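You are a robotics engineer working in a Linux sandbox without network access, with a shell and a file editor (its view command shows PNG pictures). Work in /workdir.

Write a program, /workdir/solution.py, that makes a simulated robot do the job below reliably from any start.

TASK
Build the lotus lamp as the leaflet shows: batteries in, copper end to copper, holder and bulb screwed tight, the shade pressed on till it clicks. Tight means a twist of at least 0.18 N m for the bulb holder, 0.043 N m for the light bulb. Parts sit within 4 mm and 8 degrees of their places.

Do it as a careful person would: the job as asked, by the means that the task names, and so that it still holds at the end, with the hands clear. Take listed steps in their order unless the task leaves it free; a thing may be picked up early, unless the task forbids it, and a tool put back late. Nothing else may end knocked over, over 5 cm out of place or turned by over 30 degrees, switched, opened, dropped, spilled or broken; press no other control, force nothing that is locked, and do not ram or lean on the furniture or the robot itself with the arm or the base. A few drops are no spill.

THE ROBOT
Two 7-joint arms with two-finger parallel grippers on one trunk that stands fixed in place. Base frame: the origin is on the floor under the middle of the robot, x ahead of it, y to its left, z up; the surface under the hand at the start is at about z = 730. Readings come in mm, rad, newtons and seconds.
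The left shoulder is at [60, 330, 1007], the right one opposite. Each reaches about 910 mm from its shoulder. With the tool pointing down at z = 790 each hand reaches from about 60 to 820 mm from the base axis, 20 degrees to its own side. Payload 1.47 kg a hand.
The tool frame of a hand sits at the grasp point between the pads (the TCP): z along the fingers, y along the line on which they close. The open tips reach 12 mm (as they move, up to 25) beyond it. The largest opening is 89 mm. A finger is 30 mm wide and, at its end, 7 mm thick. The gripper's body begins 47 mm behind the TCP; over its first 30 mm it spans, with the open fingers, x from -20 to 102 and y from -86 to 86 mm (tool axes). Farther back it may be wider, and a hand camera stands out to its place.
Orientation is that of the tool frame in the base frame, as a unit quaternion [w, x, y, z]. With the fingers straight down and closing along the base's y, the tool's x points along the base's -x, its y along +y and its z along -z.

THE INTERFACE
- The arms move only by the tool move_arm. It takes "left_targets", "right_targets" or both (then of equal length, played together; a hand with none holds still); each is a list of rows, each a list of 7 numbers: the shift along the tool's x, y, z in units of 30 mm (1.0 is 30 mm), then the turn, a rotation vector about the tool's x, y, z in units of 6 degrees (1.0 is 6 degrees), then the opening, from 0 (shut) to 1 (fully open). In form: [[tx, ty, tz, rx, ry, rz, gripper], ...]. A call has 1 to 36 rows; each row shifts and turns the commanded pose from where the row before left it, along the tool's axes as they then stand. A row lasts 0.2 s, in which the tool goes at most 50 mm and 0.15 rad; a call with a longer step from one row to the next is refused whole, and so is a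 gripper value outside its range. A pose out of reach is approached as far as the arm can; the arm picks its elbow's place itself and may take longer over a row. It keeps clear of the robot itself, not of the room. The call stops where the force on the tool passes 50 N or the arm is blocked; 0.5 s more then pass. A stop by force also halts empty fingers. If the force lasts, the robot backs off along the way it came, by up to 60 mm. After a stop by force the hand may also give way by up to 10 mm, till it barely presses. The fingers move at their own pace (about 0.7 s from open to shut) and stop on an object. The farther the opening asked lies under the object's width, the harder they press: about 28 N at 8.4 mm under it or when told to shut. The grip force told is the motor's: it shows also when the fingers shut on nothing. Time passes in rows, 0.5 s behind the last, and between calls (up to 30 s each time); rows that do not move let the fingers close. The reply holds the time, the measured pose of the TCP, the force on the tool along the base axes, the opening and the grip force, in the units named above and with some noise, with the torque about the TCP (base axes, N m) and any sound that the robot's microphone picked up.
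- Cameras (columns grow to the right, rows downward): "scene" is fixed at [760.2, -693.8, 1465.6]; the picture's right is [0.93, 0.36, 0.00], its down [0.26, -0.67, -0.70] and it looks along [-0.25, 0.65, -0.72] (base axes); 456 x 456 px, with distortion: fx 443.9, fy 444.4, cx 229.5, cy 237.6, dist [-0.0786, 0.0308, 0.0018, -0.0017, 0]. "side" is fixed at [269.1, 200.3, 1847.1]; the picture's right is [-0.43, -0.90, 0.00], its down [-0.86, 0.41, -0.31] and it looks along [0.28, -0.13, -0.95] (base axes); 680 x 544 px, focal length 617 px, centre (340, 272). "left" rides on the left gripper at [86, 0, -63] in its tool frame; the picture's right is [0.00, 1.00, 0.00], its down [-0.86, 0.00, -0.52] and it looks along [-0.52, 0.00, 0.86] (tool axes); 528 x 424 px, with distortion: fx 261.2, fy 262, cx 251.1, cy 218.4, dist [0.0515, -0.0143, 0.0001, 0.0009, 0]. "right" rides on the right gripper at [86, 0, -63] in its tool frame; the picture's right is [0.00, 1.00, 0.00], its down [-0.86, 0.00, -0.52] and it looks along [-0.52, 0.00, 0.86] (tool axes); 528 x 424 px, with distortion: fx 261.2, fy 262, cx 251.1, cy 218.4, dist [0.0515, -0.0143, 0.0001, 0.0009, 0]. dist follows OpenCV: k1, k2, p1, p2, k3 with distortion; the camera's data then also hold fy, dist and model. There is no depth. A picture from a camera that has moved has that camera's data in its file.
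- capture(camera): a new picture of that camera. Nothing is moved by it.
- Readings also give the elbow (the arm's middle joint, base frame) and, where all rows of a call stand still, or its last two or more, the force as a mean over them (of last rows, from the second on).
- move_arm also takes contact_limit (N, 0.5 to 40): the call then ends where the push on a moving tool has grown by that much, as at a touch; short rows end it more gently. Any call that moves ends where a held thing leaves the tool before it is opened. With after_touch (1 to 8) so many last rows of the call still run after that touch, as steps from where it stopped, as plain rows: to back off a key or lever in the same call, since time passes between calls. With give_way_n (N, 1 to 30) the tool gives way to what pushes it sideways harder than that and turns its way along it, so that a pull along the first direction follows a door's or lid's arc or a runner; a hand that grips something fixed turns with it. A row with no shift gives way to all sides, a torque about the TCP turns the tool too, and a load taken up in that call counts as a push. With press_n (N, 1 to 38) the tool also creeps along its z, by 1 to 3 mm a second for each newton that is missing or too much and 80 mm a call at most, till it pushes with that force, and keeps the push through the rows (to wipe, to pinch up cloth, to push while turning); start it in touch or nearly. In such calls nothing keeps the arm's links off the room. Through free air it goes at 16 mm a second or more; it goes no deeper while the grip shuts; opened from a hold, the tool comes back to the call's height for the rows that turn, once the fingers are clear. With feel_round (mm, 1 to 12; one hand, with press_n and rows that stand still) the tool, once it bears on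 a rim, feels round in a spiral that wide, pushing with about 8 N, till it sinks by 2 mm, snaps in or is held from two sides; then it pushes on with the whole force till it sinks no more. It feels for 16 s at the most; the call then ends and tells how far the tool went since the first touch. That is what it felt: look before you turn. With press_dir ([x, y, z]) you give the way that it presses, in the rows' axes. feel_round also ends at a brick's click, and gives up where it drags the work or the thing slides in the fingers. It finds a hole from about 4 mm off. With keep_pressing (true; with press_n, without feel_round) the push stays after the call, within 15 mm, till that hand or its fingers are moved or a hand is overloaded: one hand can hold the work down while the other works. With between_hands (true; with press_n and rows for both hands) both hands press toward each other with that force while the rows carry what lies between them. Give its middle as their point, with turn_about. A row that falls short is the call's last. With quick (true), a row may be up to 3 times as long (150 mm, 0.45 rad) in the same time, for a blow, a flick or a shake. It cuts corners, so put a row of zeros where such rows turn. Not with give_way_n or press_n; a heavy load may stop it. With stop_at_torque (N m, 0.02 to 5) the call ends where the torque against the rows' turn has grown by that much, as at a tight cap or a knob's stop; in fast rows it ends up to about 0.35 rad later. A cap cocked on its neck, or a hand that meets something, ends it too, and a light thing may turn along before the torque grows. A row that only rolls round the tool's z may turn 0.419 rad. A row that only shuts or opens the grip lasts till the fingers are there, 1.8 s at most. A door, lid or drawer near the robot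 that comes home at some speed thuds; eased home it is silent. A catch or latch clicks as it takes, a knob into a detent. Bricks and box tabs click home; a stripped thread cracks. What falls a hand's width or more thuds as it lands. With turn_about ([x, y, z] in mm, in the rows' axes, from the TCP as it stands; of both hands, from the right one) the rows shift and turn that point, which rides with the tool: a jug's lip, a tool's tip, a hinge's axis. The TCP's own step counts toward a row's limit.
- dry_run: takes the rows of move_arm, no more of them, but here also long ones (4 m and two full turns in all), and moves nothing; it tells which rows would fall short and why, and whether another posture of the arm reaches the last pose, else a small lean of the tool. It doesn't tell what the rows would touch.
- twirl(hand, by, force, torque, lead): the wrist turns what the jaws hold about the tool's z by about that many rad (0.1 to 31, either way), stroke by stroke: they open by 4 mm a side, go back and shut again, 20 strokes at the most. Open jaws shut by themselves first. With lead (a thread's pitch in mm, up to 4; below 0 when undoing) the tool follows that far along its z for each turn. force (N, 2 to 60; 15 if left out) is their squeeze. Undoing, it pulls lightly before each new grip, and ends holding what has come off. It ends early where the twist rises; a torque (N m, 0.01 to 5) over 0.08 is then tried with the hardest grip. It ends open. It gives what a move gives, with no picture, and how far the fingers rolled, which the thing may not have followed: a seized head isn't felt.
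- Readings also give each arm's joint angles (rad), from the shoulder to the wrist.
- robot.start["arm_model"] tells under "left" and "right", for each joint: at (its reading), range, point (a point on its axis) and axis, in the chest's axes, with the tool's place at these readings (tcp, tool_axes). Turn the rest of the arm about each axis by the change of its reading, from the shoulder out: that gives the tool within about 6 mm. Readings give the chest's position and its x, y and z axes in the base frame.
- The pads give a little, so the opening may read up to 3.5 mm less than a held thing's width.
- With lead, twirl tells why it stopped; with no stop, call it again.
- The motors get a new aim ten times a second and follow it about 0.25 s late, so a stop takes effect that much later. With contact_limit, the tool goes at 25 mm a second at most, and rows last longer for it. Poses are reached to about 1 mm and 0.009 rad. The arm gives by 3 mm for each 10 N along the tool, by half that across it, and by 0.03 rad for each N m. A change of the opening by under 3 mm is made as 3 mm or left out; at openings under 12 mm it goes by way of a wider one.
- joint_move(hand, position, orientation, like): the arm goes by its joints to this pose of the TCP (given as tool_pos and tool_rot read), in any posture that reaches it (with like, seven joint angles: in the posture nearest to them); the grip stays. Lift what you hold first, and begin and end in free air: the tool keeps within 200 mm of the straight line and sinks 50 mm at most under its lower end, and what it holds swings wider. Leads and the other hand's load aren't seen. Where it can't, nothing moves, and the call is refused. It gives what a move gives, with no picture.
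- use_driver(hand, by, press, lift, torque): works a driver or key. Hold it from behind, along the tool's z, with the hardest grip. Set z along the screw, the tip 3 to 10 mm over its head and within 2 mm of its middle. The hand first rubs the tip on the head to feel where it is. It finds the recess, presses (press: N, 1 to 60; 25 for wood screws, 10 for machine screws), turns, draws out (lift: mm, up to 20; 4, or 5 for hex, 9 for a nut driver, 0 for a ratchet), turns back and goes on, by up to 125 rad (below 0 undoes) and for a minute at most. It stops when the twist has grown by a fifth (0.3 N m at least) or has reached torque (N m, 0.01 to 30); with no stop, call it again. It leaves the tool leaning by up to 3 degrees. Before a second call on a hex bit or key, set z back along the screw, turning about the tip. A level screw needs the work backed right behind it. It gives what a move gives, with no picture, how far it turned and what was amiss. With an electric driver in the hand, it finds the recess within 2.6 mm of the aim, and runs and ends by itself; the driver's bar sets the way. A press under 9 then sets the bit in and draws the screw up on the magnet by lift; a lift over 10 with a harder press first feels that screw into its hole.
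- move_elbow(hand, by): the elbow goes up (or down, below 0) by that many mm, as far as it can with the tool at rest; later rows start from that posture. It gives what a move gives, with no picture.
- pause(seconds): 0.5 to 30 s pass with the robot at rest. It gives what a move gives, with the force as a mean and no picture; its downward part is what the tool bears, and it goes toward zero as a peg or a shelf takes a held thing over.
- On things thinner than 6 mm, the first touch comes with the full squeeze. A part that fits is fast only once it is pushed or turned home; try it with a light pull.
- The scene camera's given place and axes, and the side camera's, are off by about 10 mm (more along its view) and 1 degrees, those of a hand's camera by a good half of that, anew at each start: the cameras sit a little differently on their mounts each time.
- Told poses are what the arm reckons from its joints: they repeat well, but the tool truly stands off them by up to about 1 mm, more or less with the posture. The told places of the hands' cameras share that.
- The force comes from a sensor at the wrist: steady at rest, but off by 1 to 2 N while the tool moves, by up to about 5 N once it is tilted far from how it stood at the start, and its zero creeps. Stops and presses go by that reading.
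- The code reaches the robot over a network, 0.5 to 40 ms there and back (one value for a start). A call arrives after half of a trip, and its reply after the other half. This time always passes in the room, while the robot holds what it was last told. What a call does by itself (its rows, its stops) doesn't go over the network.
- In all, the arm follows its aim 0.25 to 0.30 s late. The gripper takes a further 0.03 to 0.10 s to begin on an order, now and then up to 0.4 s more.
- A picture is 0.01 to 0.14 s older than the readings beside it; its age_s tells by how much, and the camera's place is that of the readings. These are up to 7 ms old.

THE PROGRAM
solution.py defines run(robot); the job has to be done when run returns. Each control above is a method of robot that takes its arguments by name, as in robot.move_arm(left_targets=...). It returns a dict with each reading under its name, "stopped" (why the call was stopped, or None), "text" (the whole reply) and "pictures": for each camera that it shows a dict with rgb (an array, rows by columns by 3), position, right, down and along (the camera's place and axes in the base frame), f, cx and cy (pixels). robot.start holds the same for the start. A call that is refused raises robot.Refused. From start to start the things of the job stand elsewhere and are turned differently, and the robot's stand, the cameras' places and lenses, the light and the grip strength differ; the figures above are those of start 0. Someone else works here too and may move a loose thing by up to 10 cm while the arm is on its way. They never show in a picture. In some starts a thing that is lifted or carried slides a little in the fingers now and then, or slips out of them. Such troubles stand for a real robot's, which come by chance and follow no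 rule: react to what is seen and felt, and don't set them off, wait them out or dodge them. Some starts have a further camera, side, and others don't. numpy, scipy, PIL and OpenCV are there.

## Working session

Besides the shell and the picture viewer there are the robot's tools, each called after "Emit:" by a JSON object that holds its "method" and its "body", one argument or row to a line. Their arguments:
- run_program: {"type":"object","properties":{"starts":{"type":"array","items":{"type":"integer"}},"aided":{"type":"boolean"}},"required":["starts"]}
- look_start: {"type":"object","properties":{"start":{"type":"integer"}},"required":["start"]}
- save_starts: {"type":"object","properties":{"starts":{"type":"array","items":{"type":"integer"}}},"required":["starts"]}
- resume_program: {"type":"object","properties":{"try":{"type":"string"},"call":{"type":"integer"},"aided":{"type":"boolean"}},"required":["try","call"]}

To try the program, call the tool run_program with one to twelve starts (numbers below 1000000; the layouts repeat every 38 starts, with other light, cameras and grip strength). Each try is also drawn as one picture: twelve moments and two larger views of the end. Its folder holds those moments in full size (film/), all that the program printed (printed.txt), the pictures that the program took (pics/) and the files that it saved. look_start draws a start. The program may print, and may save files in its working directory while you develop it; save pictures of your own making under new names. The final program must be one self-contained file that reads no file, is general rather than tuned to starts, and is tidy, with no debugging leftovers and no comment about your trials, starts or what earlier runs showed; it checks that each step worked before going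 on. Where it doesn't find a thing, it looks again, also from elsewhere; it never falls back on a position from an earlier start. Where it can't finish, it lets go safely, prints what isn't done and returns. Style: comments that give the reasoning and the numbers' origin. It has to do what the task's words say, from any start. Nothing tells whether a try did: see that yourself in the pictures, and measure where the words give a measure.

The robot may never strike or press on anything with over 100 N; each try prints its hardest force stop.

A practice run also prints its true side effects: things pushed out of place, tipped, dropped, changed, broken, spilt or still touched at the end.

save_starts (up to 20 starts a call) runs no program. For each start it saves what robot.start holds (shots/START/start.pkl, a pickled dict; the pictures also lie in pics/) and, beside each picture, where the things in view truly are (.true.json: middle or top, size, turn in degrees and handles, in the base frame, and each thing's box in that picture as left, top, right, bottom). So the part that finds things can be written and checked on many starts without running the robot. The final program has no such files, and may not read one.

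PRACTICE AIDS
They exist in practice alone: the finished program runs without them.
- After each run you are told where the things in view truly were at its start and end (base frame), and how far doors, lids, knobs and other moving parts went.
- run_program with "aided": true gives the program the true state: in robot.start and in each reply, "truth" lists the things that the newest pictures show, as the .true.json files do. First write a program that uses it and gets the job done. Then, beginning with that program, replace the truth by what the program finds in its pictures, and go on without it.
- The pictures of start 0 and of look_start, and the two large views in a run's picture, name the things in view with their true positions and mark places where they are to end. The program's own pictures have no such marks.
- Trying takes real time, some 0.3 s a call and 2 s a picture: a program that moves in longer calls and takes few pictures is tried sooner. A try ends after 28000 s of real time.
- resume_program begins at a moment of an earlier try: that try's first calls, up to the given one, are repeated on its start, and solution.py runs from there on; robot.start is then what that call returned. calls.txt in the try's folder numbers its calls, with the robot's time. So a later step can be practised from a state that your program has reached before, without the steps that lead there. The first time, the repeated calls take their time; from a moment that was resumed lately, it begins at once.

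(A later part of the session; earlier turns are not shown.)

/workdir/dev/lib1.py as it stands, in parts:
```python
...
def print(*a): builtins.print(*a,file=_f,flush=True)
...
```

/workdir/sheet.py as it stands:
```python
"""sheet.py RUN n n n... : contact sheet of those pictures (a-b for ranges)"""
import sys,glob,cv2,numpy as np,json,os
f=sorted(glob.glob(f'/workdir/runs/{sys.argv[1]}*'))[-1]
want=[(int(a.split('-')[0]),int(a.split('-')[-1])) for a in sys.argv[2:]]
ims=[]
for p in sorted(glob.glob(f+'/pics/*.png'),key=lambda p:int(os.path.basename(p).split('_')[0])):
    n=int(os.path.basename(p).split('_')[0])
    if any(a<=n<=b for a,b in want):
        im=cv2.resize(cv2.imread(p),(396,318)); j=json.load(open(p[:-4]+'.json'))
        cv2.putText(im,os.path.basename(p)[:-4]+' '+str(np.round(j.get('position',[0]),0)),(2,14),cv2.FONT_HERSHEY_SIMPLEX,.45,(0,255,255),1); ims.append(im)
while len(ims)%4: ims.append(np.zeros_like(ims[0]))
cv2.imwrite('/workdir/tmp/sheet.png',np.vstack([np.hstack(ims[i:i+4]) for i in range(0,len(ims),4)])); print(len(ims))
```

```bash
cd /workdir && cp tmp/final_056.py solution.py; ls runs/059*/pics | grep png | tail -8; python sheet.py 059_start271 455-500
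```

```text
458_left.png
461_right.png
463_right.png
465_right.png
467_right.png
469_right.png
8
```

View /workdir/tmp/sheet.png

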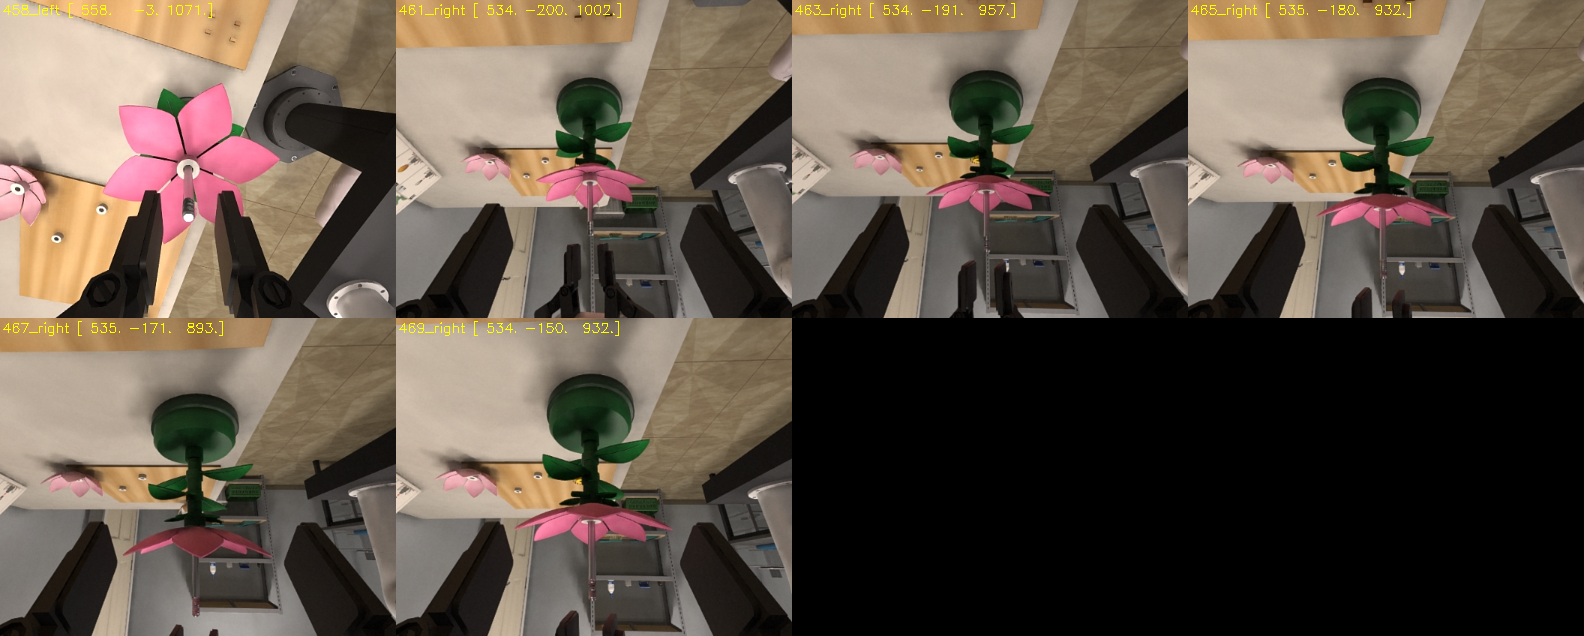

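```bash
cd /workdir && sed -n 410,428p runs/056_start271/calls.txt | tr '\n' ';'; cat > solution.py <<'EOF'
def run(robot):
    s = robot.start
    print([s['left_' + k] for k in ('tool_pos', 'tool_rot', 'wrist_force', 'wrist_torque', 'finger_gap')])
EOF
```

```text
410 643.8 s move_arm;411 645.4 s move_arm;412 645.4 s capture;413 645.4 s capture;414 667.9 s dry_run;415 671.9 s move_arm;416 671.9 s capture;417 672.9 s move_arm;418 674.7 s move_arm;419 676.0 s move_arm;420 677.8 s move_arm;421 678.6 s move_arm;422 679.9 s move_arm;423 681.5 s move_arm;424 681.5 s capture;425 681.5 s capture;426 681.6 s capture;427 682.6 s dry_run;428 685.7 s move_arm;
```

Emit:
{"method": "resume_program", "body": {
  "try": "056_start271",
  "call": 420
}}

```text
start 271: the program ran to its end; ended at 678 s after 0 calls; force stops 0; side effects: lotus tier0 is still touched; picture: runs/060_start271/film.png
truly, at the start (base frame, mm): lamp foot middle [616.0, 97.0, 844.0], turned 47.0 degrees; battery middle [531.0, -78.0, 743.0], turned -88.0 degrees; battery middle [533.0, -143.0, 743.0], turned -88.0 degrees; foot cover middle [777.0, -367.0, 754.0], turned -159.0 degrees; stem sleeve middle [657.0, -21.0, 738.0], turned 179.0 degrees; leaf pair middle [800.0, -158.0, 743.0], turned 38.0 degrees; stem sleeve middle [602.0, -67.0, 744.0], turned -114.0 degrees; leaf pair middle [630.0, -233.0, 743.0], turned -83.0 degrees; stem sleeve middle [570.0, -208.0, 744.0], turned -89.0 degrees; calyx middle [581.0, 378.0, 743.0], turned -180.0 degrees; large petal tier middle [754.0, 453.0, 752.0], turned 4.0 degrees; spacer middle [722.0, 349.0, 740.0], turned 34.0 degrees; medium petal tier middle [787.0, 249.0, 757.0], turned 70.0 degrees; spacer middle [648.0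, 258.0, 740.0], turned 108.0 degrees; small petal tier middle [535.0, 537.0, 758.0], turned -67.0 degrees; stamen crown middle [551.0, 280.0, 741.0], turned -58.0 degrees
truly, at the end (base frame, mm): lamp foot middle [534.0, 76.0, 844.0], turned -23.0 degrees; foot cover middle [535.0, 76.0, 764.0], turned -133.0 degrees; stem sleeve middle [534.0, 77.0, 792.0], turned 25.0 degrees; leaf pair middle [535.0, 76.0, 835.0], turned 126.0 degrees; stem sleeve middle [535.0, 76.0, 820.0], turned 70.0 degrees; leaf pair middle [535.0, 77.0, 807.0], turned 36.0 degrees; stem sleeve middle [535.0, 76.0, 848.0], turned -21.0 degrees; calyx middle [535.0, 80.0, 863.0], turned 76.0 degrees; large petal tier middle [534.0, 76.0, 886.0], turned -88.0 degrees; spacer middle [722.0, 349.0, 740.0], turned 34.0 degrees; medium petal tier middle [787.0, 249.0, 757.0], turned 70.0 degrees; spacer middle [648.0, 258.0, 740.0], turned 108.0 degrees; small petal tier middle [535.0, 537.0, 758.0], turned -67.0 degrees; stamen crown middle [551.0, 280.0, 741.0], turned -58.0 degrees; bulb holder middle [480.0, -318.0, 751.0], turned -80.0 degrees; light bulb middle [491.0, -266.0, 747.0], turned -70.0 degrees
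[[531.2, 77.4, 907.8], [0.05, 0.945, -0.197, 0.255], [0.8, 0.2, 0.4], [0.08, -0.01, 0.03], 20.7]
```

Emit:
{"method": "resume_program", "body": {
  "try": "056_start271",
  "call": 418
}}

```text
start 271: the program ran to its end; ended at 675 s after 0 calls; force stops 0; side effects: none; picture: runs/061_start271/film.png
truly, at the start (base frame, mm): lamp foot middle [616.0, 97.0, 844.0], turned 47.0 degrees; battery middle [531.0, -78.0, 743.0], turned -88.0 degrees; battery middle [533.0, -143.0, 743.0], turned -88.0 degrees; foot cover middle [777.0, -367.0, 754.0], turned -159.0 degrees; stem sleeve middle [657.0, -21.0, 738.0], turned 179.0 degrees; leaf pair middle [800.0, -158.0, 743.0], turned 38.0 degrees; stem sleeve middle [602.0, -67.0, 744.0], turned -114.0 degrees; leaf pair middle [630.0, -233.0, 743.0], turned -83.0 degrees; stem sleeve middle [570.0, -208.0, 744.0], turned -89.0 degrees; calyx middle [581.0, 378.0, 743.0], turned -180.0 degrees; large petal tier middle [754.0, 453.0, 752.0], turned 4.0 degrees; spacer middle [722.0, 349.0, 740.0], turned 34.0 degrees; medium petal tier middle [787.0, 249.0, 757.0], turned 70.0 degrees; spacer middle [648.0, 258.0, 740.0], turned 108.0 degrees; small petal tier middle [535.0, 537.0, 758.0], turned -67.0 degrees; stamen crown middle [551.0, 280.0, 741.0], turned -58.0 degrees
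truly, at the end (base frame, mm): lamp foot middle [534.0, 76.0, 844.0], turned -23.0 degrees; foot cover middle [535.0, 76.0, 764.0], turned -133.0 degrees; stem sleeve middle [534.0, 77.0, 792.0], turned 25.0 degrees; leaf pair middle [535.0, 76.0, 835.0], turned 126.0 degrees; stem sleeve middle [535.0, 76.0, 820.0], turned 70.0 degrees; leaf pair middle [535.0, 77.0, 807.0], turned 37.0 degrees; calyx middle [535.0, 80.0, 862.0], turned 84.0 degrees; large petal tier middle [534.0, 76.0, 885.0], turned -91.0 degrees; spacer middle [722.0, 349.0, 740.0], turned 34.0 degrees; medium petal tier middle [787.0, 249.0, 757.0], turned 70.0 degrees; spacer middle [648.0, 258.0, 740.0], turned 108.0 degrees; small petal tier middle [535.0, 537.0, 758.0], turned -67.0 degrees; stamen crown middle [551.0, 280.0, 741.0], turned -58.0 degrees; bulb holder middle [480.0, -318.0, 751.0], turned -80.0 degrees; light bulb middle [491.0, -266.0, 747.0], turned -70.0 degrees; bud shade middle [605.0, -351.0, 758.0], turned -17.0 degrees
[[531.2, 76.9, 907.2], [0.069, 0.93, -0.262, 0.25], [-0.3, -0.5, 0.6], [0.08, -0.02, 0.03], 31.6]
```

Emit:
{"method": "resume_program", "body": {
  "try": "056_start271",
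  "call": 419
}}

```text
start 271: the program ran to its end; ended at 676 s after 0 calls; force stops 0; side effects: lotus tier0 is still touched; picture: runs/062_start271/film.png
truly, at the start (base frame, mm): lamp foot middle [616.0, 97.0, 844.0], turned 47.0 degrees; battery middle [531.0, -78.0, 743.0], turned -88.0 degrees; battery middle [533.0, -143.0, 743.0], turned -88.0 degrees; foot cover middle [777.0, -367.0, 754.0], turned -159.0 degrees; stem sleeve middle [657.0, -21.0, 738.0], turned 179.0 degrees; leaf pair middle [800.0, -158.0, 743.0], turned 38.0 degrees; stem sleeve middle [602.0, -67.0, 744.0], turned -114.0 degrees; leaf pair middle [630.0, -233.0, 743.0], turned -83.0 degrees; stem sleeve middle [570.0, -208.0, 744.0], turned -89.0 degrees; calyx middle [581.0, 378.0, 743.0], turned -180.0 degrees; large petal tier middle [754.0, 453.0, 752.0], turned 4.0 degrees; spacer middle [722.0, 349.0, 740.0], turned 34.0 degrees; medium petal tier middle [787.0, 249.0, 757.0], turned 70.0 degrees; spacer middle [648.0, 258.0, 740.0], turned 108.0 degrees; small petal tier middle [535.0, 537.0, 758.0], turned -67.0 degrees; stamen crown middle [551.0, 280.0, 741.0], turned -58.0 degrees
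truly, at the end (base frame, mm): lamp foot middle [534.0, 76.0, 844.0], turned -23.0 degrees; foot cover middle [535.0, 76.0, 764.0], turned -133.0 degrees; stem sleeve middle [534.0, 77.0, 792.0], turned 25.0 degrees; leaf pair middle [535.0, 76.0, 835.0], turned 126.0 degrees; stem sleeve middle [535.0, 76.0, 820.0], turned 70.0 degrees; leaf pair middle [535.0, 77.0, 807.0], turned 37.0 degrees; stem sleeve middle [535.0, 76.0, 848.0], turned -21.0 degrees; calyx middle [535.0, 80.0, 863.0], turned 76.0 degrees; large petal tier middle [534.0, 76.0, 885.0], turned -95.0 degrees; spacer middle [722.0, 349.0, 740.0], turned 34.0 degrees; medium petal tier middle [787.0, 249.0, 757.0], turned 70.0 degrees; spacer middle [648.0, 258.0, 740.0], turned 108.0 degrees; small petal tier middle [535.0, 537.0, 758.0], turned -67.0 degrees; stamen crown middle [551.0, 280.0, 741.0], turned -58.0 degrees; bulb holder middle [480.0, -318.0, 751.0], turned -80.0 degrees; light bulb middle [491.0, -266.0, 747.0], turned -70.0 degrees
[[531.6, 77.4, 907.2], [0.068, 0.929, -0.262, 0.251], [1.1, 0.9, 0.7], [0.14, -0.03, 0.05], 20.7]
```

```bash
cd /workdir && cp tmp/final_056.py solution.py
```

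```text
(no output)
```

```bash
cd /workdir && ls && wc -l src/*.py && cat build.sh && cat src/a_base.py src/b_arm.py
```

```text
__pycache__
ba.py
build.sh
cal1.py
cal2.py
cal3.py
callof.py
crops.py
dev
fit0.py
geo.py
lay.py
leaf.py
leaf2.py
learn.py
lg.sh
mont.py
off.py
ortho.py
pb.py
pics
pl.py
res.py
runs
sc.py
sheet.py
shots
solution.py
src
st.py
start0
sub.py
sv.py
t1.py
t10.py
t11.py
t12.py
t13.py
t14.py
t15.py
t2.py
t20.py
t21.py
t22.py
t23.py
t24.py
t25.py
t26.py
t27.py
t28.py
t29.py
t3.py
t30.py
t31.py
t32.py
t33.py
t34.py
t35.py
t36.py
t37.py
t38.py
t4.py
t40.py
t41.py
t42.py
t43.py
t44.py
t45.py
t46.py
t47.py
t48.py
t49.py
t5.py
t50.py
t51.py
t52.py
t53.py
t54.py
t55.py
t56.py
t57.py
t6.py
t60.py
t61.py
t62.py
t63.py
t64.py
t65.py
t66.py
t67.py
t68.py
t69.py
t7.py
t70.py
t71.py
t72.py
t8.py
t9.py
tab.py
tmp
tru.py
unused.py
v.png
v1.png
v2.png
zoomg.py
    83 src/a_base.py
   273 src/b_arm.py
    63 src/c_view.py
   237 src/d_fit.py
    82 src/dbg.py
    98 src/e_parts.py
   224 src/f_map.py
   109 src/g_lamp.py
   164 src/h_plan.py
   346 src/i_bench.py
   463 src/j_job.py
  2142 total
#!/bin/bash
# build.sh [final] [extra files]
cd /workdir
if [ "$1" = final ]; then cat src/[a-z]_*.py | grep -v '# DBG$' | python -c "
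import sys,re; print(re.sub(r'\n{4,}','\n\n\n',sys.stdin.read()).rstrip())" > solution.py
else cat src/[a-z]_*.py "$@" src/dbg.py > solution.py; fi
python -m py_compile solution.py && wc -l solution.py
import itertools

import cv2
import numpy as np
from scipy.optimize import least_squares
from scipy.spatial.transform import Rotation

UP = np.array([0.0, 0.0, 1.0])
TABLE = 730.0           # given height of the table top
BOARD = TABLE + 6       # the two parts boards are 6 mm thick
FULL_GAP = 88.8         # finger gap that the opening 1 reads


class Trouble(Exception):
    """A step did not go as planned; it can be tried again after a fresh look."""


class Askew(Trouble):
    """A part has been seen to sit badly; it can be taken again from there without a fresh look."""


# ---------------------------------------------------------------- geometry
# Poses are 4 x 4 matrices in the base frame, lengths are in mm, angles in degrees.

def unit(v):
    return v / np.maximum(np.linalg.norm(v, axis=-1, keepdims=True), 1e-9)


def wrap(angle, period=360.0):
    return (angle + period / 2) % period - period / 2


def bearing(v):
    return np.degrees(np.arctan2(v[1], v[0]))


def level(angle):
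    """The level unit vector with that bearing."""
    return np.array([np.cos(np.radians(angle)), np.sin(np.radians(angle)), 0.0])


def turn(vector):
    """Rotation matrix of a rotation vector in degrees."""
    return cv2.Rodrigues(np.radians(np.array(vector, float)))[0]


def turn_vector(rot):
    return np.degrees(Rotation.from_matrix(rot).as_rotvec())


def swing(a, b):
    """Rotation vector of the shortest turn that takes direction a to direction b."""
    axis = np.cross(a, b)
    return unit(axis) * np.degrees(np.arctan2(np.linalg.norm(axis), a @ b))


def pose(position=(0, 0, 0), rot=np.eye(3)):
    result = np.eye(4)
    result[:3, :3], result[:3, 3] = rot, position
    return result


def shifted(frame, by):
    return pose(frame[:3, 3] + by, frame[:3, :3])


def carry(frame, points):
    return points @ frame[:3, :3].T + frame[:3, 3]


inverse = np.linalg.inv
FINGERS_DOWN = np.diag([1.0, -1.0, -1.0])


def tool(yaw, lean=0.0):
    """Tool orientation with the camera side toward yaw and the fingers leaning toward that side."""
    return turn(UP * yaw) @ turn([0, -lean, 0]) @ FINGERS_DOWN


def split(rot):
    """A tool orientation as (swing of the fingers from straight down, yaw of the camera side)."""
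    tip = swing(-UP, rot[:, 2])
    return tip, bearing(turn(-tip) @ rot[:, 0])


# ---------------------------------------------------------------- the arms

CAMERA = np.array([86.0, 0.0, -63.0])   # given place of a hand's camera in the tool frame
CAMERA_TILT = 31.0                      # it looks back toward the fingers by this much


def fingertip(gap):
    """How far the tips reach beyond the TCP: they swing on 55 mm links, 12 open and 25 nearly shut."""
    return np.sqrt(55 ** 2 - (gap / 2 - 8.93) ** 2) - 30.04


def gripper_boxes(gap):
    """The hand as boxes (lowest and highest corner) in the tool frame: six for the fingers, then the rest."""
    pad, tip = gap / 2, fingertip(gap)
    finger = np.array([[[-15.5, pad, tip - 11], [15.5, pad + 7.5, tip]],
                       [[-16, pad, tip - 46], [16, pad + 14, tip - 11]],
                       [[-16, pad, tip - 75], [16, pad + 23, tip - 46]]])
    rest = [[[-12, -pad - 45, -100], [12, pad + 45, tip - 60]],     # knuckles
            [[-26, -55, -85], [26, 55, -46]],                       # palm
            [[-60, -48, -330], [42, 48, -83]],                      # motor and wrist
            [[24, -15, -130], [116, 15, -75]],                      # camera on its bracket
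            [[76, -15, -75], [104, 15, -62]]]                       # the camera's front
    return np.concatenate([finger, np.sort(finger * [1, -1, 1], axis=1), rest])


def corners(box):
    return np.array(list(itertools.product(*box.T)))


def hand_cloud(hand):
    return carry(hand, np.vstack([box_edges(*box)[::5, 0] for box in gripper_boxes(FULL_GAP)]))


class Arm:
    """One arm. Rows count from the commanded pose, so that pose is tracked here."""

    def __init__(self, robot, side):
        self.robot, self.side = robot, side
        self.sign = 1 if side == "left" else -1
        self.shoulder = np.array([60.0, 330.0 * self.sign, 1007.0])
        self.mount = np.zeros(6)        # how the camera sits off its told place
        self.heard = ""
        self.read(robot.start)
        self.command, self.adrift = self.pose, False
        self.opening = min(1.0, self.gap / FULL_GAP)

    def read(self, reply):
        w, x, y, z = reply[self.side + "_tool_rot"]
        self.pose = pose(reply[self.side + "_tool_pos"], Rotation.from_quat([x, y, z, w]).as_matrix())
        self.force = np.array(reply[self.side + "_wrist_force"])
        self.gap = reply[self.side + "_finger_gap"]
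        self.squeeze = reply[self.side + "_finger_force"]
        self.joints = np.degrees(reply[self.side + "_joint angles"])
        self.elbow = np.array(reply[self.side + "_elbow"])
        self.stopped = reply.get("stopped") or ""
        self.heard += " ".join(line for line in reply.get("text", "").splitlines() if "heard" in line)

    def distance(self, point):
        return np.linalg.norm(point[..., :2] - self.shoulder[:2], axis=-1)

    def heading(self, point):
        return bearing(point[:2] - self.shoulder[:2])

    def roll(self, goal):
        """About how far the last joint stands from the middle of its range of +-175 degrees."""
        return wrap(split(goal[:3, :3])[1] - self.heading(goal[:3, 3]))

    def wrist(self, goal):
        """Where the forearm ends: 247 up the tool and 76 beside it, toward the shoulder (from the arm's model)."""
        along, joint = goal[:3, 2], goal[:3, 3] - 247 * goal[:3, 2]
        toward = self.shoulder - joint
        return joint + 76 * unit(toward - along * (toward @ along))

    def stretch(self, goal):
        return np.linalg.norm(self.wrist(goal) - self.shoulder)

    def strain(self, goal):
        """A cost that is 0 for an easy pose and grows toward the ends of the arm's range."""
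        stretch, roll = self.stretch(goal), abs(self.roll(goal))
        if not 175 < stretch < 638 or roll > 172:
            return np.inf
        # Where the tool comes into line with the forearm, the wrist may flip over.
        reach = unit(self.wrist(goal) - self.shoulder)
        bend = np.arctan2(goal[:3, 2] @ unit(reach * reach[2] - UP), goal[:3, 2] @ reach) - self.fold(stretch)
        return (0.3 * max(0, stretch - 600, (250 - stretch) / 2) + 6 * max(0, stretch - 630)
                + 0.15 * max(0, roll - 90) + max(0, roll - 140, 4 * (roll - 157))
                + 0.25 * max(0, 20 - np.degrees(bend)))

    @staticmethod
    def fold(stretch):
        """The angle in rad between the forearm (351 long, after an upper arm of 298) and the line to the shoulder."""
        return np.arccos(np.clip((stretch ** 2 + 351 ** 2 - 298 ** 2) / (2 * stretch * 351), -1, 1))

    def forearm(self, goal):
        """Points along the forearm, taking the elbow to be up."""
        wrist, fold = self.wrist(goal), self.fold(self.stretch(goal))
        back = unit(self.shoulder - wrist)
        return np.linspace(wrist, wrist + 351 * (np.cos(fold) * back + np.sin(fold) * unit(UP - back * back[2])), 7)

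    def wrist_body(self, goal):
        """Points round which the wrist reaches 40 mm. Behind a nearly level tool it may swing to any side."""
        ring = carry(goal, circle(82, -247, 25))
        return ring[(np.linalg.norm(ring - self.wrist(goal), axis=1) < 60) | (goal[2, 2] > -0.35)]

    def cloud(self):
        """Points on the hand and round the forearm, which is about 110 thick, as they stand."""
        line = np.linspace(self.wrist(self.pose), self.elbow, 10)
        return np.vstack([hand_cloud(self.pose)] + [line + 55 * way for way in np.r_[np.eye(3), -np.eye(3)]])

    def path(self, goals, step=45.0):
        """Poses, one a row, through the goals. The yaw takes the way round that the last joint allows."""
        at, (tip, yaw) = self.command[:3, 3], split(self.command[:3, :3])
        near = self.heading(at) + self.sign * self.joints[6]
        yaw = near + wrap(yaw - near)
        poses = []
        for goal in goals:
            to, (to_tip, to_yaw) = goal[:3, 3], split(goal[:3, :3])
            if abs(wrap(to_yaw - yaw)) < 25 and np.linalg.norm(to - at) < 150:
                to_yaw = yaw + wrap(to_yaw - yaw)
            else:
                to_yaw = self.heading(to) + self.roll(goal)
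            angle = np.linalg.norm(to_tip - tip) + abs(to_yaw - yaw)
            count = int(max(np.linalg.norm(to - at) / step, angle / min(8.0, step))) + 1    # a row may turn 8.6
            for t in np.arange(1, count + 1) / count:
                rot = turn(tip + (to_tip - tip) * t) @ tool(yaw + (to_yaw - yaw) * t)
                poses.append(pose(at + (to - at) * t, rot))
            at, tip, yaw = to, to_tip, to_yaw
        return poses

    def rows(self, poses):
        steps = [inverse(a) @ b for a, b in zip([self.command] + poses, poses)]
        rows = [np.r_[s[:3, 3] / 30, turn_vector(s[:3, :3]) / 6, self.opening] for s in steps]
        return {self.side + "_targets": np.round(rows, 6).tolist()}

    def can_reach(self, *goals):
        poses = self.path(goals)
        poses = poses[::-(len(poses) // 36 + 1)][::-1]
        verdict = self.robot.dry_run(**self.rows(poses))["text"]
        if "every row is in reach" not in verdict: say("      dry:", len(poses), verdict[:260].replace(chr(10), " "))  # DBG
        return "every row is in reach" in verdict

    def run(self, poses, **options):
        for first in range(0, len(poses), 36):
            batch = poses[first:first + 36]
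            self.read(self.robot.move_arm(**self.rows(batch), **options))
            self.command = batch[-1]
            if self.stopped:
                break

    def lose_track(self):
        self.command, self.adrift = self.pose, True

    def move(self, *goals, gap=None, step=45.0, free=True):
        """Goes through the goals and checks the arrival. free: the tool ends touching nothing."""
        if gap is not None:
            self.opening = min(1.0, gap / FULL_GAP)
        self.run(self.path(goals, step) + [goals[-1]])
        miss = inverse(self.command) @ self.pose
        far = np.linalg.norm(miss[:3, 3]) > 6 or np.linalg.norm(turn_vector(miss[:3, :3])) > 3
        if self.stopped or (far and not self.adrift):
            self.lose_track()
            raise Trouble(f"the {self.side} hand did not arrive ({self.stopped or 'out of reach'})")
        if free:
            # The joints stick by about 0.5 mm, so one reading corrects only a third of the belief.
            share = 1.0 if self.adrift else 0.35
            self.command = self.command @ pose(miss[:3, 3] * share, turn(turn_vector(miss[:3, :3]) * share))
            self.adrift = False

    def touch(self, goal, limit, step=4.0):
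        """Goes straight toward the goal; true if a push of that many newtons ended it early."""
        start = self.command[:3, 3]
        self.run(self.path([goal], step), contact_limit=limit)
        if not self.stopped:
            return False
        if "as much as was asked" not in self.stopped:
            self.lose_track()
            raise Trouble(f"the {self.side} hand was stopped ({self.stopped})")
        way = unit(goal[:3, 3] - start)
        self.command = pose(start + way * ((self.pose[:3, 3] - start) @ way), goal[:3, :3])
        return True

    def fingers(self, gap):
        self.opening = min(1.0, gap / FULL_GAP)
        self.run([self.command] * 3)
        if self.stopped:
            self.lose_track()

    def press(self, newtons, **options):
        """Pushes straight down, however the tool stands."""
        self.run([self.command] * 2, press_n=newtons, press_dir=(-self.command[2, :3]).tolist(), **options)
        self.lose_track()

    def twirl(self, **options):
        """Turns what lies between the fingers clockwise; true once the twist has reached the torque asked."""
        self.read(self.robot.twirl(hand=self.side, **options))
        say("    twirl", self.pose[:3, 3], self.text)  # DBG
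        self.lose_track()
        self.opening = min(1.0, self.gap / FULL_GAP)
        return "rose to the torque" in self.stopped

    def pose_at(self, joints):
        """The tool's pose at these joint angles, by the arm's model."""
        model, frame = self.robot.start["arm_model"][self.side], pose(self.shoulder * UP)
        for angle, point, axis in zip(joints - np.degrees(model["at"]), model["point"], model["axis"]):
            frame = frame @ pose(point, turn(angle * np.array(axis))) @ pose(-np.array(point))
        return frame @ pose(model["tcp"], np.transpose(model["tool_axes"]))

    def rest(self, aside=0):
        """Goes up and beside the work (aside: degrees farther out), in a posture that leaves each joint room."""
        posture = np.array([-15 - 7 * self.sign - aside, -26, 0, 122, 0, 84, 0])
        refused = False
        for stage in range(20):
            if abs(posture - self.joints).max() < 5:
                return
            if stage == 0 or refused:
                # Where the joints find no way, the hand first goes straight, a third of the way to its place.
                way = (self.pose_at(posture) - self.command)[:3, 3] * refused / 3
                self.adrift = True      # with a joint at its end, this move may fall short
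                self.move(self.raised(shifted(self.command, way), 1090))
            refused = not self.turn_joints(self.stage_toward(posture))
        raise Trouble(f"the {self.side} hand does not get to its rest")

    def stage_toward(self, posture):
        """The posture itself or, where the way there would dip to the lamp's 300 mm, a higher one on that way."""
        way, hand = posture - self.joints, np.vstack([corners(box) for box in gripper_boxes(self.gap)])

        def height(joints):
            return carry(self.pose_at(joints), hand)[:, 2].min() - TABLE

        if min(height(self.joints + way * k / 8) for k in range(1, 9)) > 305:
            return posture
        joints = self.joints + way * min(1, 30 / abs(way).max())
        # With the second joint near 0 the first and third lie in line, and a move would leave them as they are.
        joints[1] = -8 if abs(joints[1]) < 8 else joints[1]
        for _ in range(20):     # shoulder and elbow lift the hand
            if height(joints) < 330:
                joints = max((joints + by * np.eye(7)[k] for k, by in ((1, -2), (3, -2), (3, 2))), key=height)
        say("      stage", self.side, self.joints.round(), joints.round(), self.pose_at(joints)[:3, 3].round())  # DBG
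        return joints

    def turn_joints(self, joints):
        """Goes to these joint angles; false if the robot finds no way there."""
        goal = self.pose_at(joints)
        x, y, z, w = Rotation.from_matrix(goal[:3, :3]).as_quat().tolist()
        try:
            self.read(self.robot.joint_move(hand=self.side, position=goal[:3, 3].tolist(), orientation=[w, x, y, z],
                                            like=np.radians(joints).tolist()))
        except self.robot.Refused:
            say("      joint_move refused", __import__("sys").exc_info()[1])  # DBG
            return False
        self.lose_track()
        if self.stopped:
            raise Trouble(f"the {self.side} hand does not get to its rest ({self.stopped})")
        return True

    @property
    def wound_up(self):
        """Over many moves the joints drift toward their ends, or the wrist flips over."""
        return (abs(self.joints[[0, 2, 4]]) > [85, 85, 110]).any() or self.joints[5] < 10

    def drawn_in(self, goal):
        """The goal, moved level toward the shoulder as far as the arm's length demands."""
        while self.stretch(goal) > 625 and self.distance(goal[:3, 3]) > 300:
            goal = shifted(goal, -10 * level(self.heading(goal[:3, 3])))
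        return goal

    def raised(self, goal, height):
        return self.drawn_in(shifted(goal, UP * max(0, height - goal[2, 3])))

    def look(self):
        return View(self.robot.capture(camera=self.side)["pictures"][self.side], self)
```

```bash
cd /workdir && cat src/h_plan.py && cat t72.py
```

```text
# ---------------------------------------------------------------- planning

def box_distance(hand, boxes, points):
    """How far the points keep from the boxes of a hand at this pose, 40 at most; below 0 if one is inside."""
    local = (points - hand[:3, 3]) @ hand[:3, :3]
    local = local[((local > boxes[:, 0].min(0) - 40) & (local < boxes[:, 1].max(0) + 40)).all(1), None]
    return np.maximum(boxes[:, 0] - local, local - boxes[:, 1]).max(2).min(initial=40)


class Room:
    """What an arm has to keep clear of: the ground, and points on everything that stands on it."""

    def __init__(self, ground, clouds):
        self.ground, self.points = ground, np.vstack(clouds)
        tall = self.points[:, 2] > TABLE + 100
        self.tall, self.low = self.points[tall][::3], self.points[~tall][::7]

    def headroom(self, hand, boxes):
        points = carry(hand, np.vstack([corners(box) for box in boxes]))
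        return (points[:, 2] - self.ground(points)).min()

    def wrist_room(self, arm, hand):
        """How far the wrist of a leaning hand keeps from the ground and the parts on it."""
        body = arm.wrist_body(hand)
        parts = np.linalg.norm(self.low[:, None] - body, axis=2).min() if body[:, 2].min() < TABLE + 180 else np.inf
        return min(parts, body[:, 2].min() - BOARD) - 40

    def clearance(self, arm, hand, boxes):
        forearm = np.linalg.norm(self.tall[:, None] - arm.forearm(hand), axis=2).min(initial=100) - 60
        return min(box_distance(hand, boxes, self.points), forearm, self.wrist_room(arm, hand))

    def routes(self, arm, goal, boxes, laden):
        """Ways for the hand to get to the goal, the clearest and shortest first. A load is best carried low."""
        start, routes = arm.command, [[goal]]
        way = (goal - start)[:3, 3]
        if laden and way[2] > 60:
            routes += [[shifted(goal, -way * [short, short, 1]), goal] for short in (0, 0.3, 0.6)]
        for height in (860, 940, 1010, 1070, 1120):
            if height > min(start[2, 3], goal[2, 3]):
                up, over = arm.raised(start, height), arm.raised(goal, height)
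                heading = arm.heading(start[:3, 3] + goal[:3, 3] - arm.shoulder)
                near = pose([*(arm.shoulder + 400 * level(heading))[:2], height], tool(heading))
                routes += [[up, goal], [over, goal], [up, over, goal], [up, near, over, goal]]
                if height == 1070 and self.clearance(arm, goal, boxes) < 20:      # a tight place is entered sideways
                    besides = [goal @ pose([0, side, 0]) for side in (100, -100)]
                    routes += [[up, arm.raised(beside, height), beside, goal] for beside in besides]

        def cost(route):
            total = 0
            for hand in arm.path(route, 30):
                space = min(self.clearance(arm, hand, boxes), self.headroom(hand, boxes))
                total += 1 + max(0, 35 - space) ** 2 / 25 + 200 * (space < 3) + min(arm.strain(hand) / 5, 30)
                total += laden * max(0, hand[2, 3] - start[2, 3]) / 40
            return total

        return sorted(routes, key=cost)

    def viewpoints(self, arm, point, distance, screen, along):
        """Two poses from which the camera sees the point past the screen's points, about 50 degrees apart; or None.

        They look as nearly along the given line as the arm can, if need be from a little farther off.
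        """
        sight = turn([0, 8 - CAMERA_TILT, 0]) @ UP      # 8 degrees off the camera's axis, away from the fingers
        boxes, options = gripper_boxes(FULL_GAP), []
        for aside, lean, sides, back in itertools.product(range(-105, 106, 35), range(-25, 56, 20),
                                                          ((-25, 25), (-42, 2), (-2, 42)), (0, 40, 90)):
            yaw = arm.heading(point) + aside
            rots = [turn(level(yaw) * side) @ tool(yaw, lean) for side in sides]
            slant = np.degrees(np.arccos(min(abs(along @ rot @ sight) for rot in rots)))
            hands = [pose(point - rot @ (CAMERA + (distance + back) * sight), rot) for rot in rots]
            options.append((slant + abs(aside) / 8 + back / 3, hands))
        for _, hands in sorted(options, key=lambda option: option[0]):
            if all(arm.strain(hand) < 6 and self.clearance(arm, hand, boxes) > 20 and self.headroom(hand, boxes) > 20
                   and (np.linalg.norm(np.cross(screen - point, hand[:3, :3] @ sight), axis=1) > 22).all()
                   for hand in hands):
                return hands
        return None

    def grasps(self, arm, thing, fall=0, missed=()):
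        """Ways to take the thing, best first, each as (cost, pose of the hand, width gripped).

        fall is the cost of a grasp with which the hand cannot follow the part down the stem;
        missed are the orientations of grasps that have failed on this thing.
        """
        kind, found = thing.kind, []
        for cost, rot, lean, frame in self.approaches(arm, thing, fall, missed):
            # The costs found below only add, so later approaches cannot beat what is there.
            while found and found[0][0] <= cost:
                yield found.pop(0)
            options = [option for grip in kind.grips for beside in (0, -5, 5, -10, 10, -13, 13)
                       for option in self.settle(arm, Thing(kind, frame), rot, lean, grip, beside)]
            found += [(cost + more, hand, width) for more, hand, width in sorted(options, key=lambda o: o[0])[:2]]
            found.sort(key=lambda option: option[0])
        yield from found

    @staticmethod
    def approaches(arm, thing, fall, missed):
        """Tool orientations whose pads lie nearly along the thing's axis, with a cost for each, cheapest first."""
        kind, found = thing.kind, []
        # The stem passes behind the hand from a lean of -40 degrees on, and in front of the camera from 60 on.
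        leans = [(lean, abs(lean) / 3 + fall) for lean in range(-30, 51, 10)] + [(-40, 12), (-45, 14), (60, 16)]
        if kind.rolls or kind is STEM:
            leans += [(lean, 6 + abs(lean - 90) / 3) for lean in range(75, 121, 15)]
        if kind is BATTERY:     # leaning along it lets the hand pass the stem
            leans = [(90 + lean, abs(lean - 42) / 3) for lean in range(24, 61, 6)]
        # A leaf is taken across its blades or, less surely, with a corner of each finger in their hollow.
        sides = [side + by for side in range(0, 360, 90) for by in (0, 7, -7)] if kind is LEAF else range(0, 360, 10)
        frames = [thing.frame]
        if kind in (BATTERY, SLEEVE, SPACER):       # either end may point to the camera's side
            frames.append(kind.reversed(thing.frame))
        for frame, side, (lean, cost), twist in itertools.product(frames, sides, leans, (0, 6, -6, 12, -12)):
            rot = frame[:3, :3] @ turn(level(side) * twist) @ tool(side, lean)
            slant = np.degrees(np.arccos(np.clip(-rot[2, 2], -1, 1)))
            if slant < 66 and (twist == 0 or lean < 55):
                hand = pose(carry(frame, UP * kind.grips[0][1]) - 22 * rot[:, 2], rot)
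                cost += arm.strain(hand) + abs(twist) + slant / 8 + abs(arm.roll(hand)) / 40
                cost += 25 * along_blades(thing, rot) + 40 * sum(np.trace(rot.T @ old) > 2.8 for old in missed)
                found.append((cost, rot, lean, frame))
        return sorted((entry for entry in found if np.isfinite(entry[0])), key=lambda entry: entry[0])[:400]

    def settle(self, arm, thing, rot, lean, grip, beside):
        """Sinks the fingers over the thing as deep as they can go; gives that grasp, if it holds."""
        width, low, high = grip
        low = 6 if along_blades(thing, rot) else low        # the height of the blades' roots
        shut, narrow, spread = (gripper_boxes(width + more) for more in (1, 4, 9))
        tip, axis, cloud = fingertip(width), thing.frame[:3, 2], thing.cloud
        line = carry(thing.frame, np.arange(low, high)[:, None] * UP)
        hand = pose(line.mean(0) - rot @ [beside, 0, tip - 12], rot)
        # A part that seems sunk into its board shows that the board is lower than thought.
        sunk = np.clip(self.ground(cloud).min() - cloud[:, 2].min(), 0, 1.5)
        # The fingers' ends keep above the ground on all their way in, also where that crosses a board's edge.
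        ends = [(x, side * (width / 2 + out), tip) for x in np.linspace(-15.5, 15.5, 7)
                for side in (1, -1) for out in (0.5, 9)]
        backs = np.arange(0, 30, 0.2)
        way = carry(hand, np.array(ends)) - backs[:, None, None] * rot[:, 2]
        back = backs[(way[..., 2] - self.ground(way)).min(1) < 1.3 - sunk].max(initial=0)
        if lean < 70:
            tips = carry(inverse(thing.frame) @ hand, np.vstack([corners(shut[0]), corners(shut[3])]))
            back = max(back, (low - tips[:, 2].min()) / -(rot[:, 2] @ axis))
        for more in (0, 1.5, 3, 4.5):
            raised = hand @ pose([0, 0, -back - more])
            x, _, z = carry(inverse(raised), line).T
            held = np.flatnonzero((abs(x) < 14) & (z < tip - (2.5 if abs(lean - 90) < 20 else 0.5)))
            if len(held) < 3:
                return
            own = min(box_distance(raised, boxes, cloud) for boxes in (shut, narrow))
            space = min(self.clearance(arm, raised @ pose([0, 0, -up]), spread) for up in (0, 25, 45))
            if own > -1.6 and space > -3 and self.headroom(raised, spread[6:]) > 8:
                cost = 2.5 * max(0, 8 - len(held)) + abs(x[held].mean()) / 4 + abs(held.mean() - len(line) / 2) / 4
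                yield cost + max(0, 8 - space) ** 2 / 2 + 8 * max(0, -own), raised, width
                return


def along_blades(thing, rot):
    return thing.kind is LEAF and abs(rot[:, 1] @ thing.frame[:3, 0]) > 0.5


def upright_in(hand, thing):
    """The thing's frame; of a part with two like ends, the one with which the hand points up by 11 degrees at most."""
    if thing.kind in (SLEEVE, SPACER) and thing.frame[:3, 2] @ (0.2 * hand[:3, 0] - hand[:3, 2]) < 0:
        return thing.kind.reversed(thing.frame)
    return thing.frame

exec(open('/workdir/off.py').read())
np.set_printoptions(precision=0)
job=Job(R); arm=job.arms[0]; model=R.start['arm_model']['left']
print(model)
def fk(joints):
    frame=pose(arm.shoulder*UP); P=[];A=[]
    for angle,point,axis in zip(joints-np.degrees(model['at']),model['point'],model['axis']):
        P.append(carry(frame,np.array(point))); A.append(frame[:3,:3]@axis)
        frame=frame@pose(point,turn(angle*np.array(axis)))@pose(-np.array(point))
    return frame@pose(model['tcp'],np.transpose(model['tool_axes'])),np.array(P),np.array(A)
def follow(j,poses):
    for g in poses:
        for _ in range(3):
            f,P,A=fk(j); J=np.c_[np.cross(A,f[:3,3]-P),A].T
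            e=np.r_[(g-f)[:3,3],np.radians(turn_vector(g[:3,:3]@f[:3,:3].T))]
            j=j+np.degrees(np.linalg.pinv(J)@e)
        print(j,fk(j)[1][3])
z = unit(np.array([-0.42, 0.52, -0.74])); goal = pose([503.48, 476.52, 798.6], turn(swing(-UP, z)) @ tool(89))
for j in ([-85,-98,104,149,96,49,54.],[-112,-22,102,150,-77,14,174.]):
    j=np.array(j); arm.joints=j; arm.command=arm.pose=fk(j)[0]; print(arm.pose[:3,3],fk(j)[1]); follow(j,arm.path([goal]))
```

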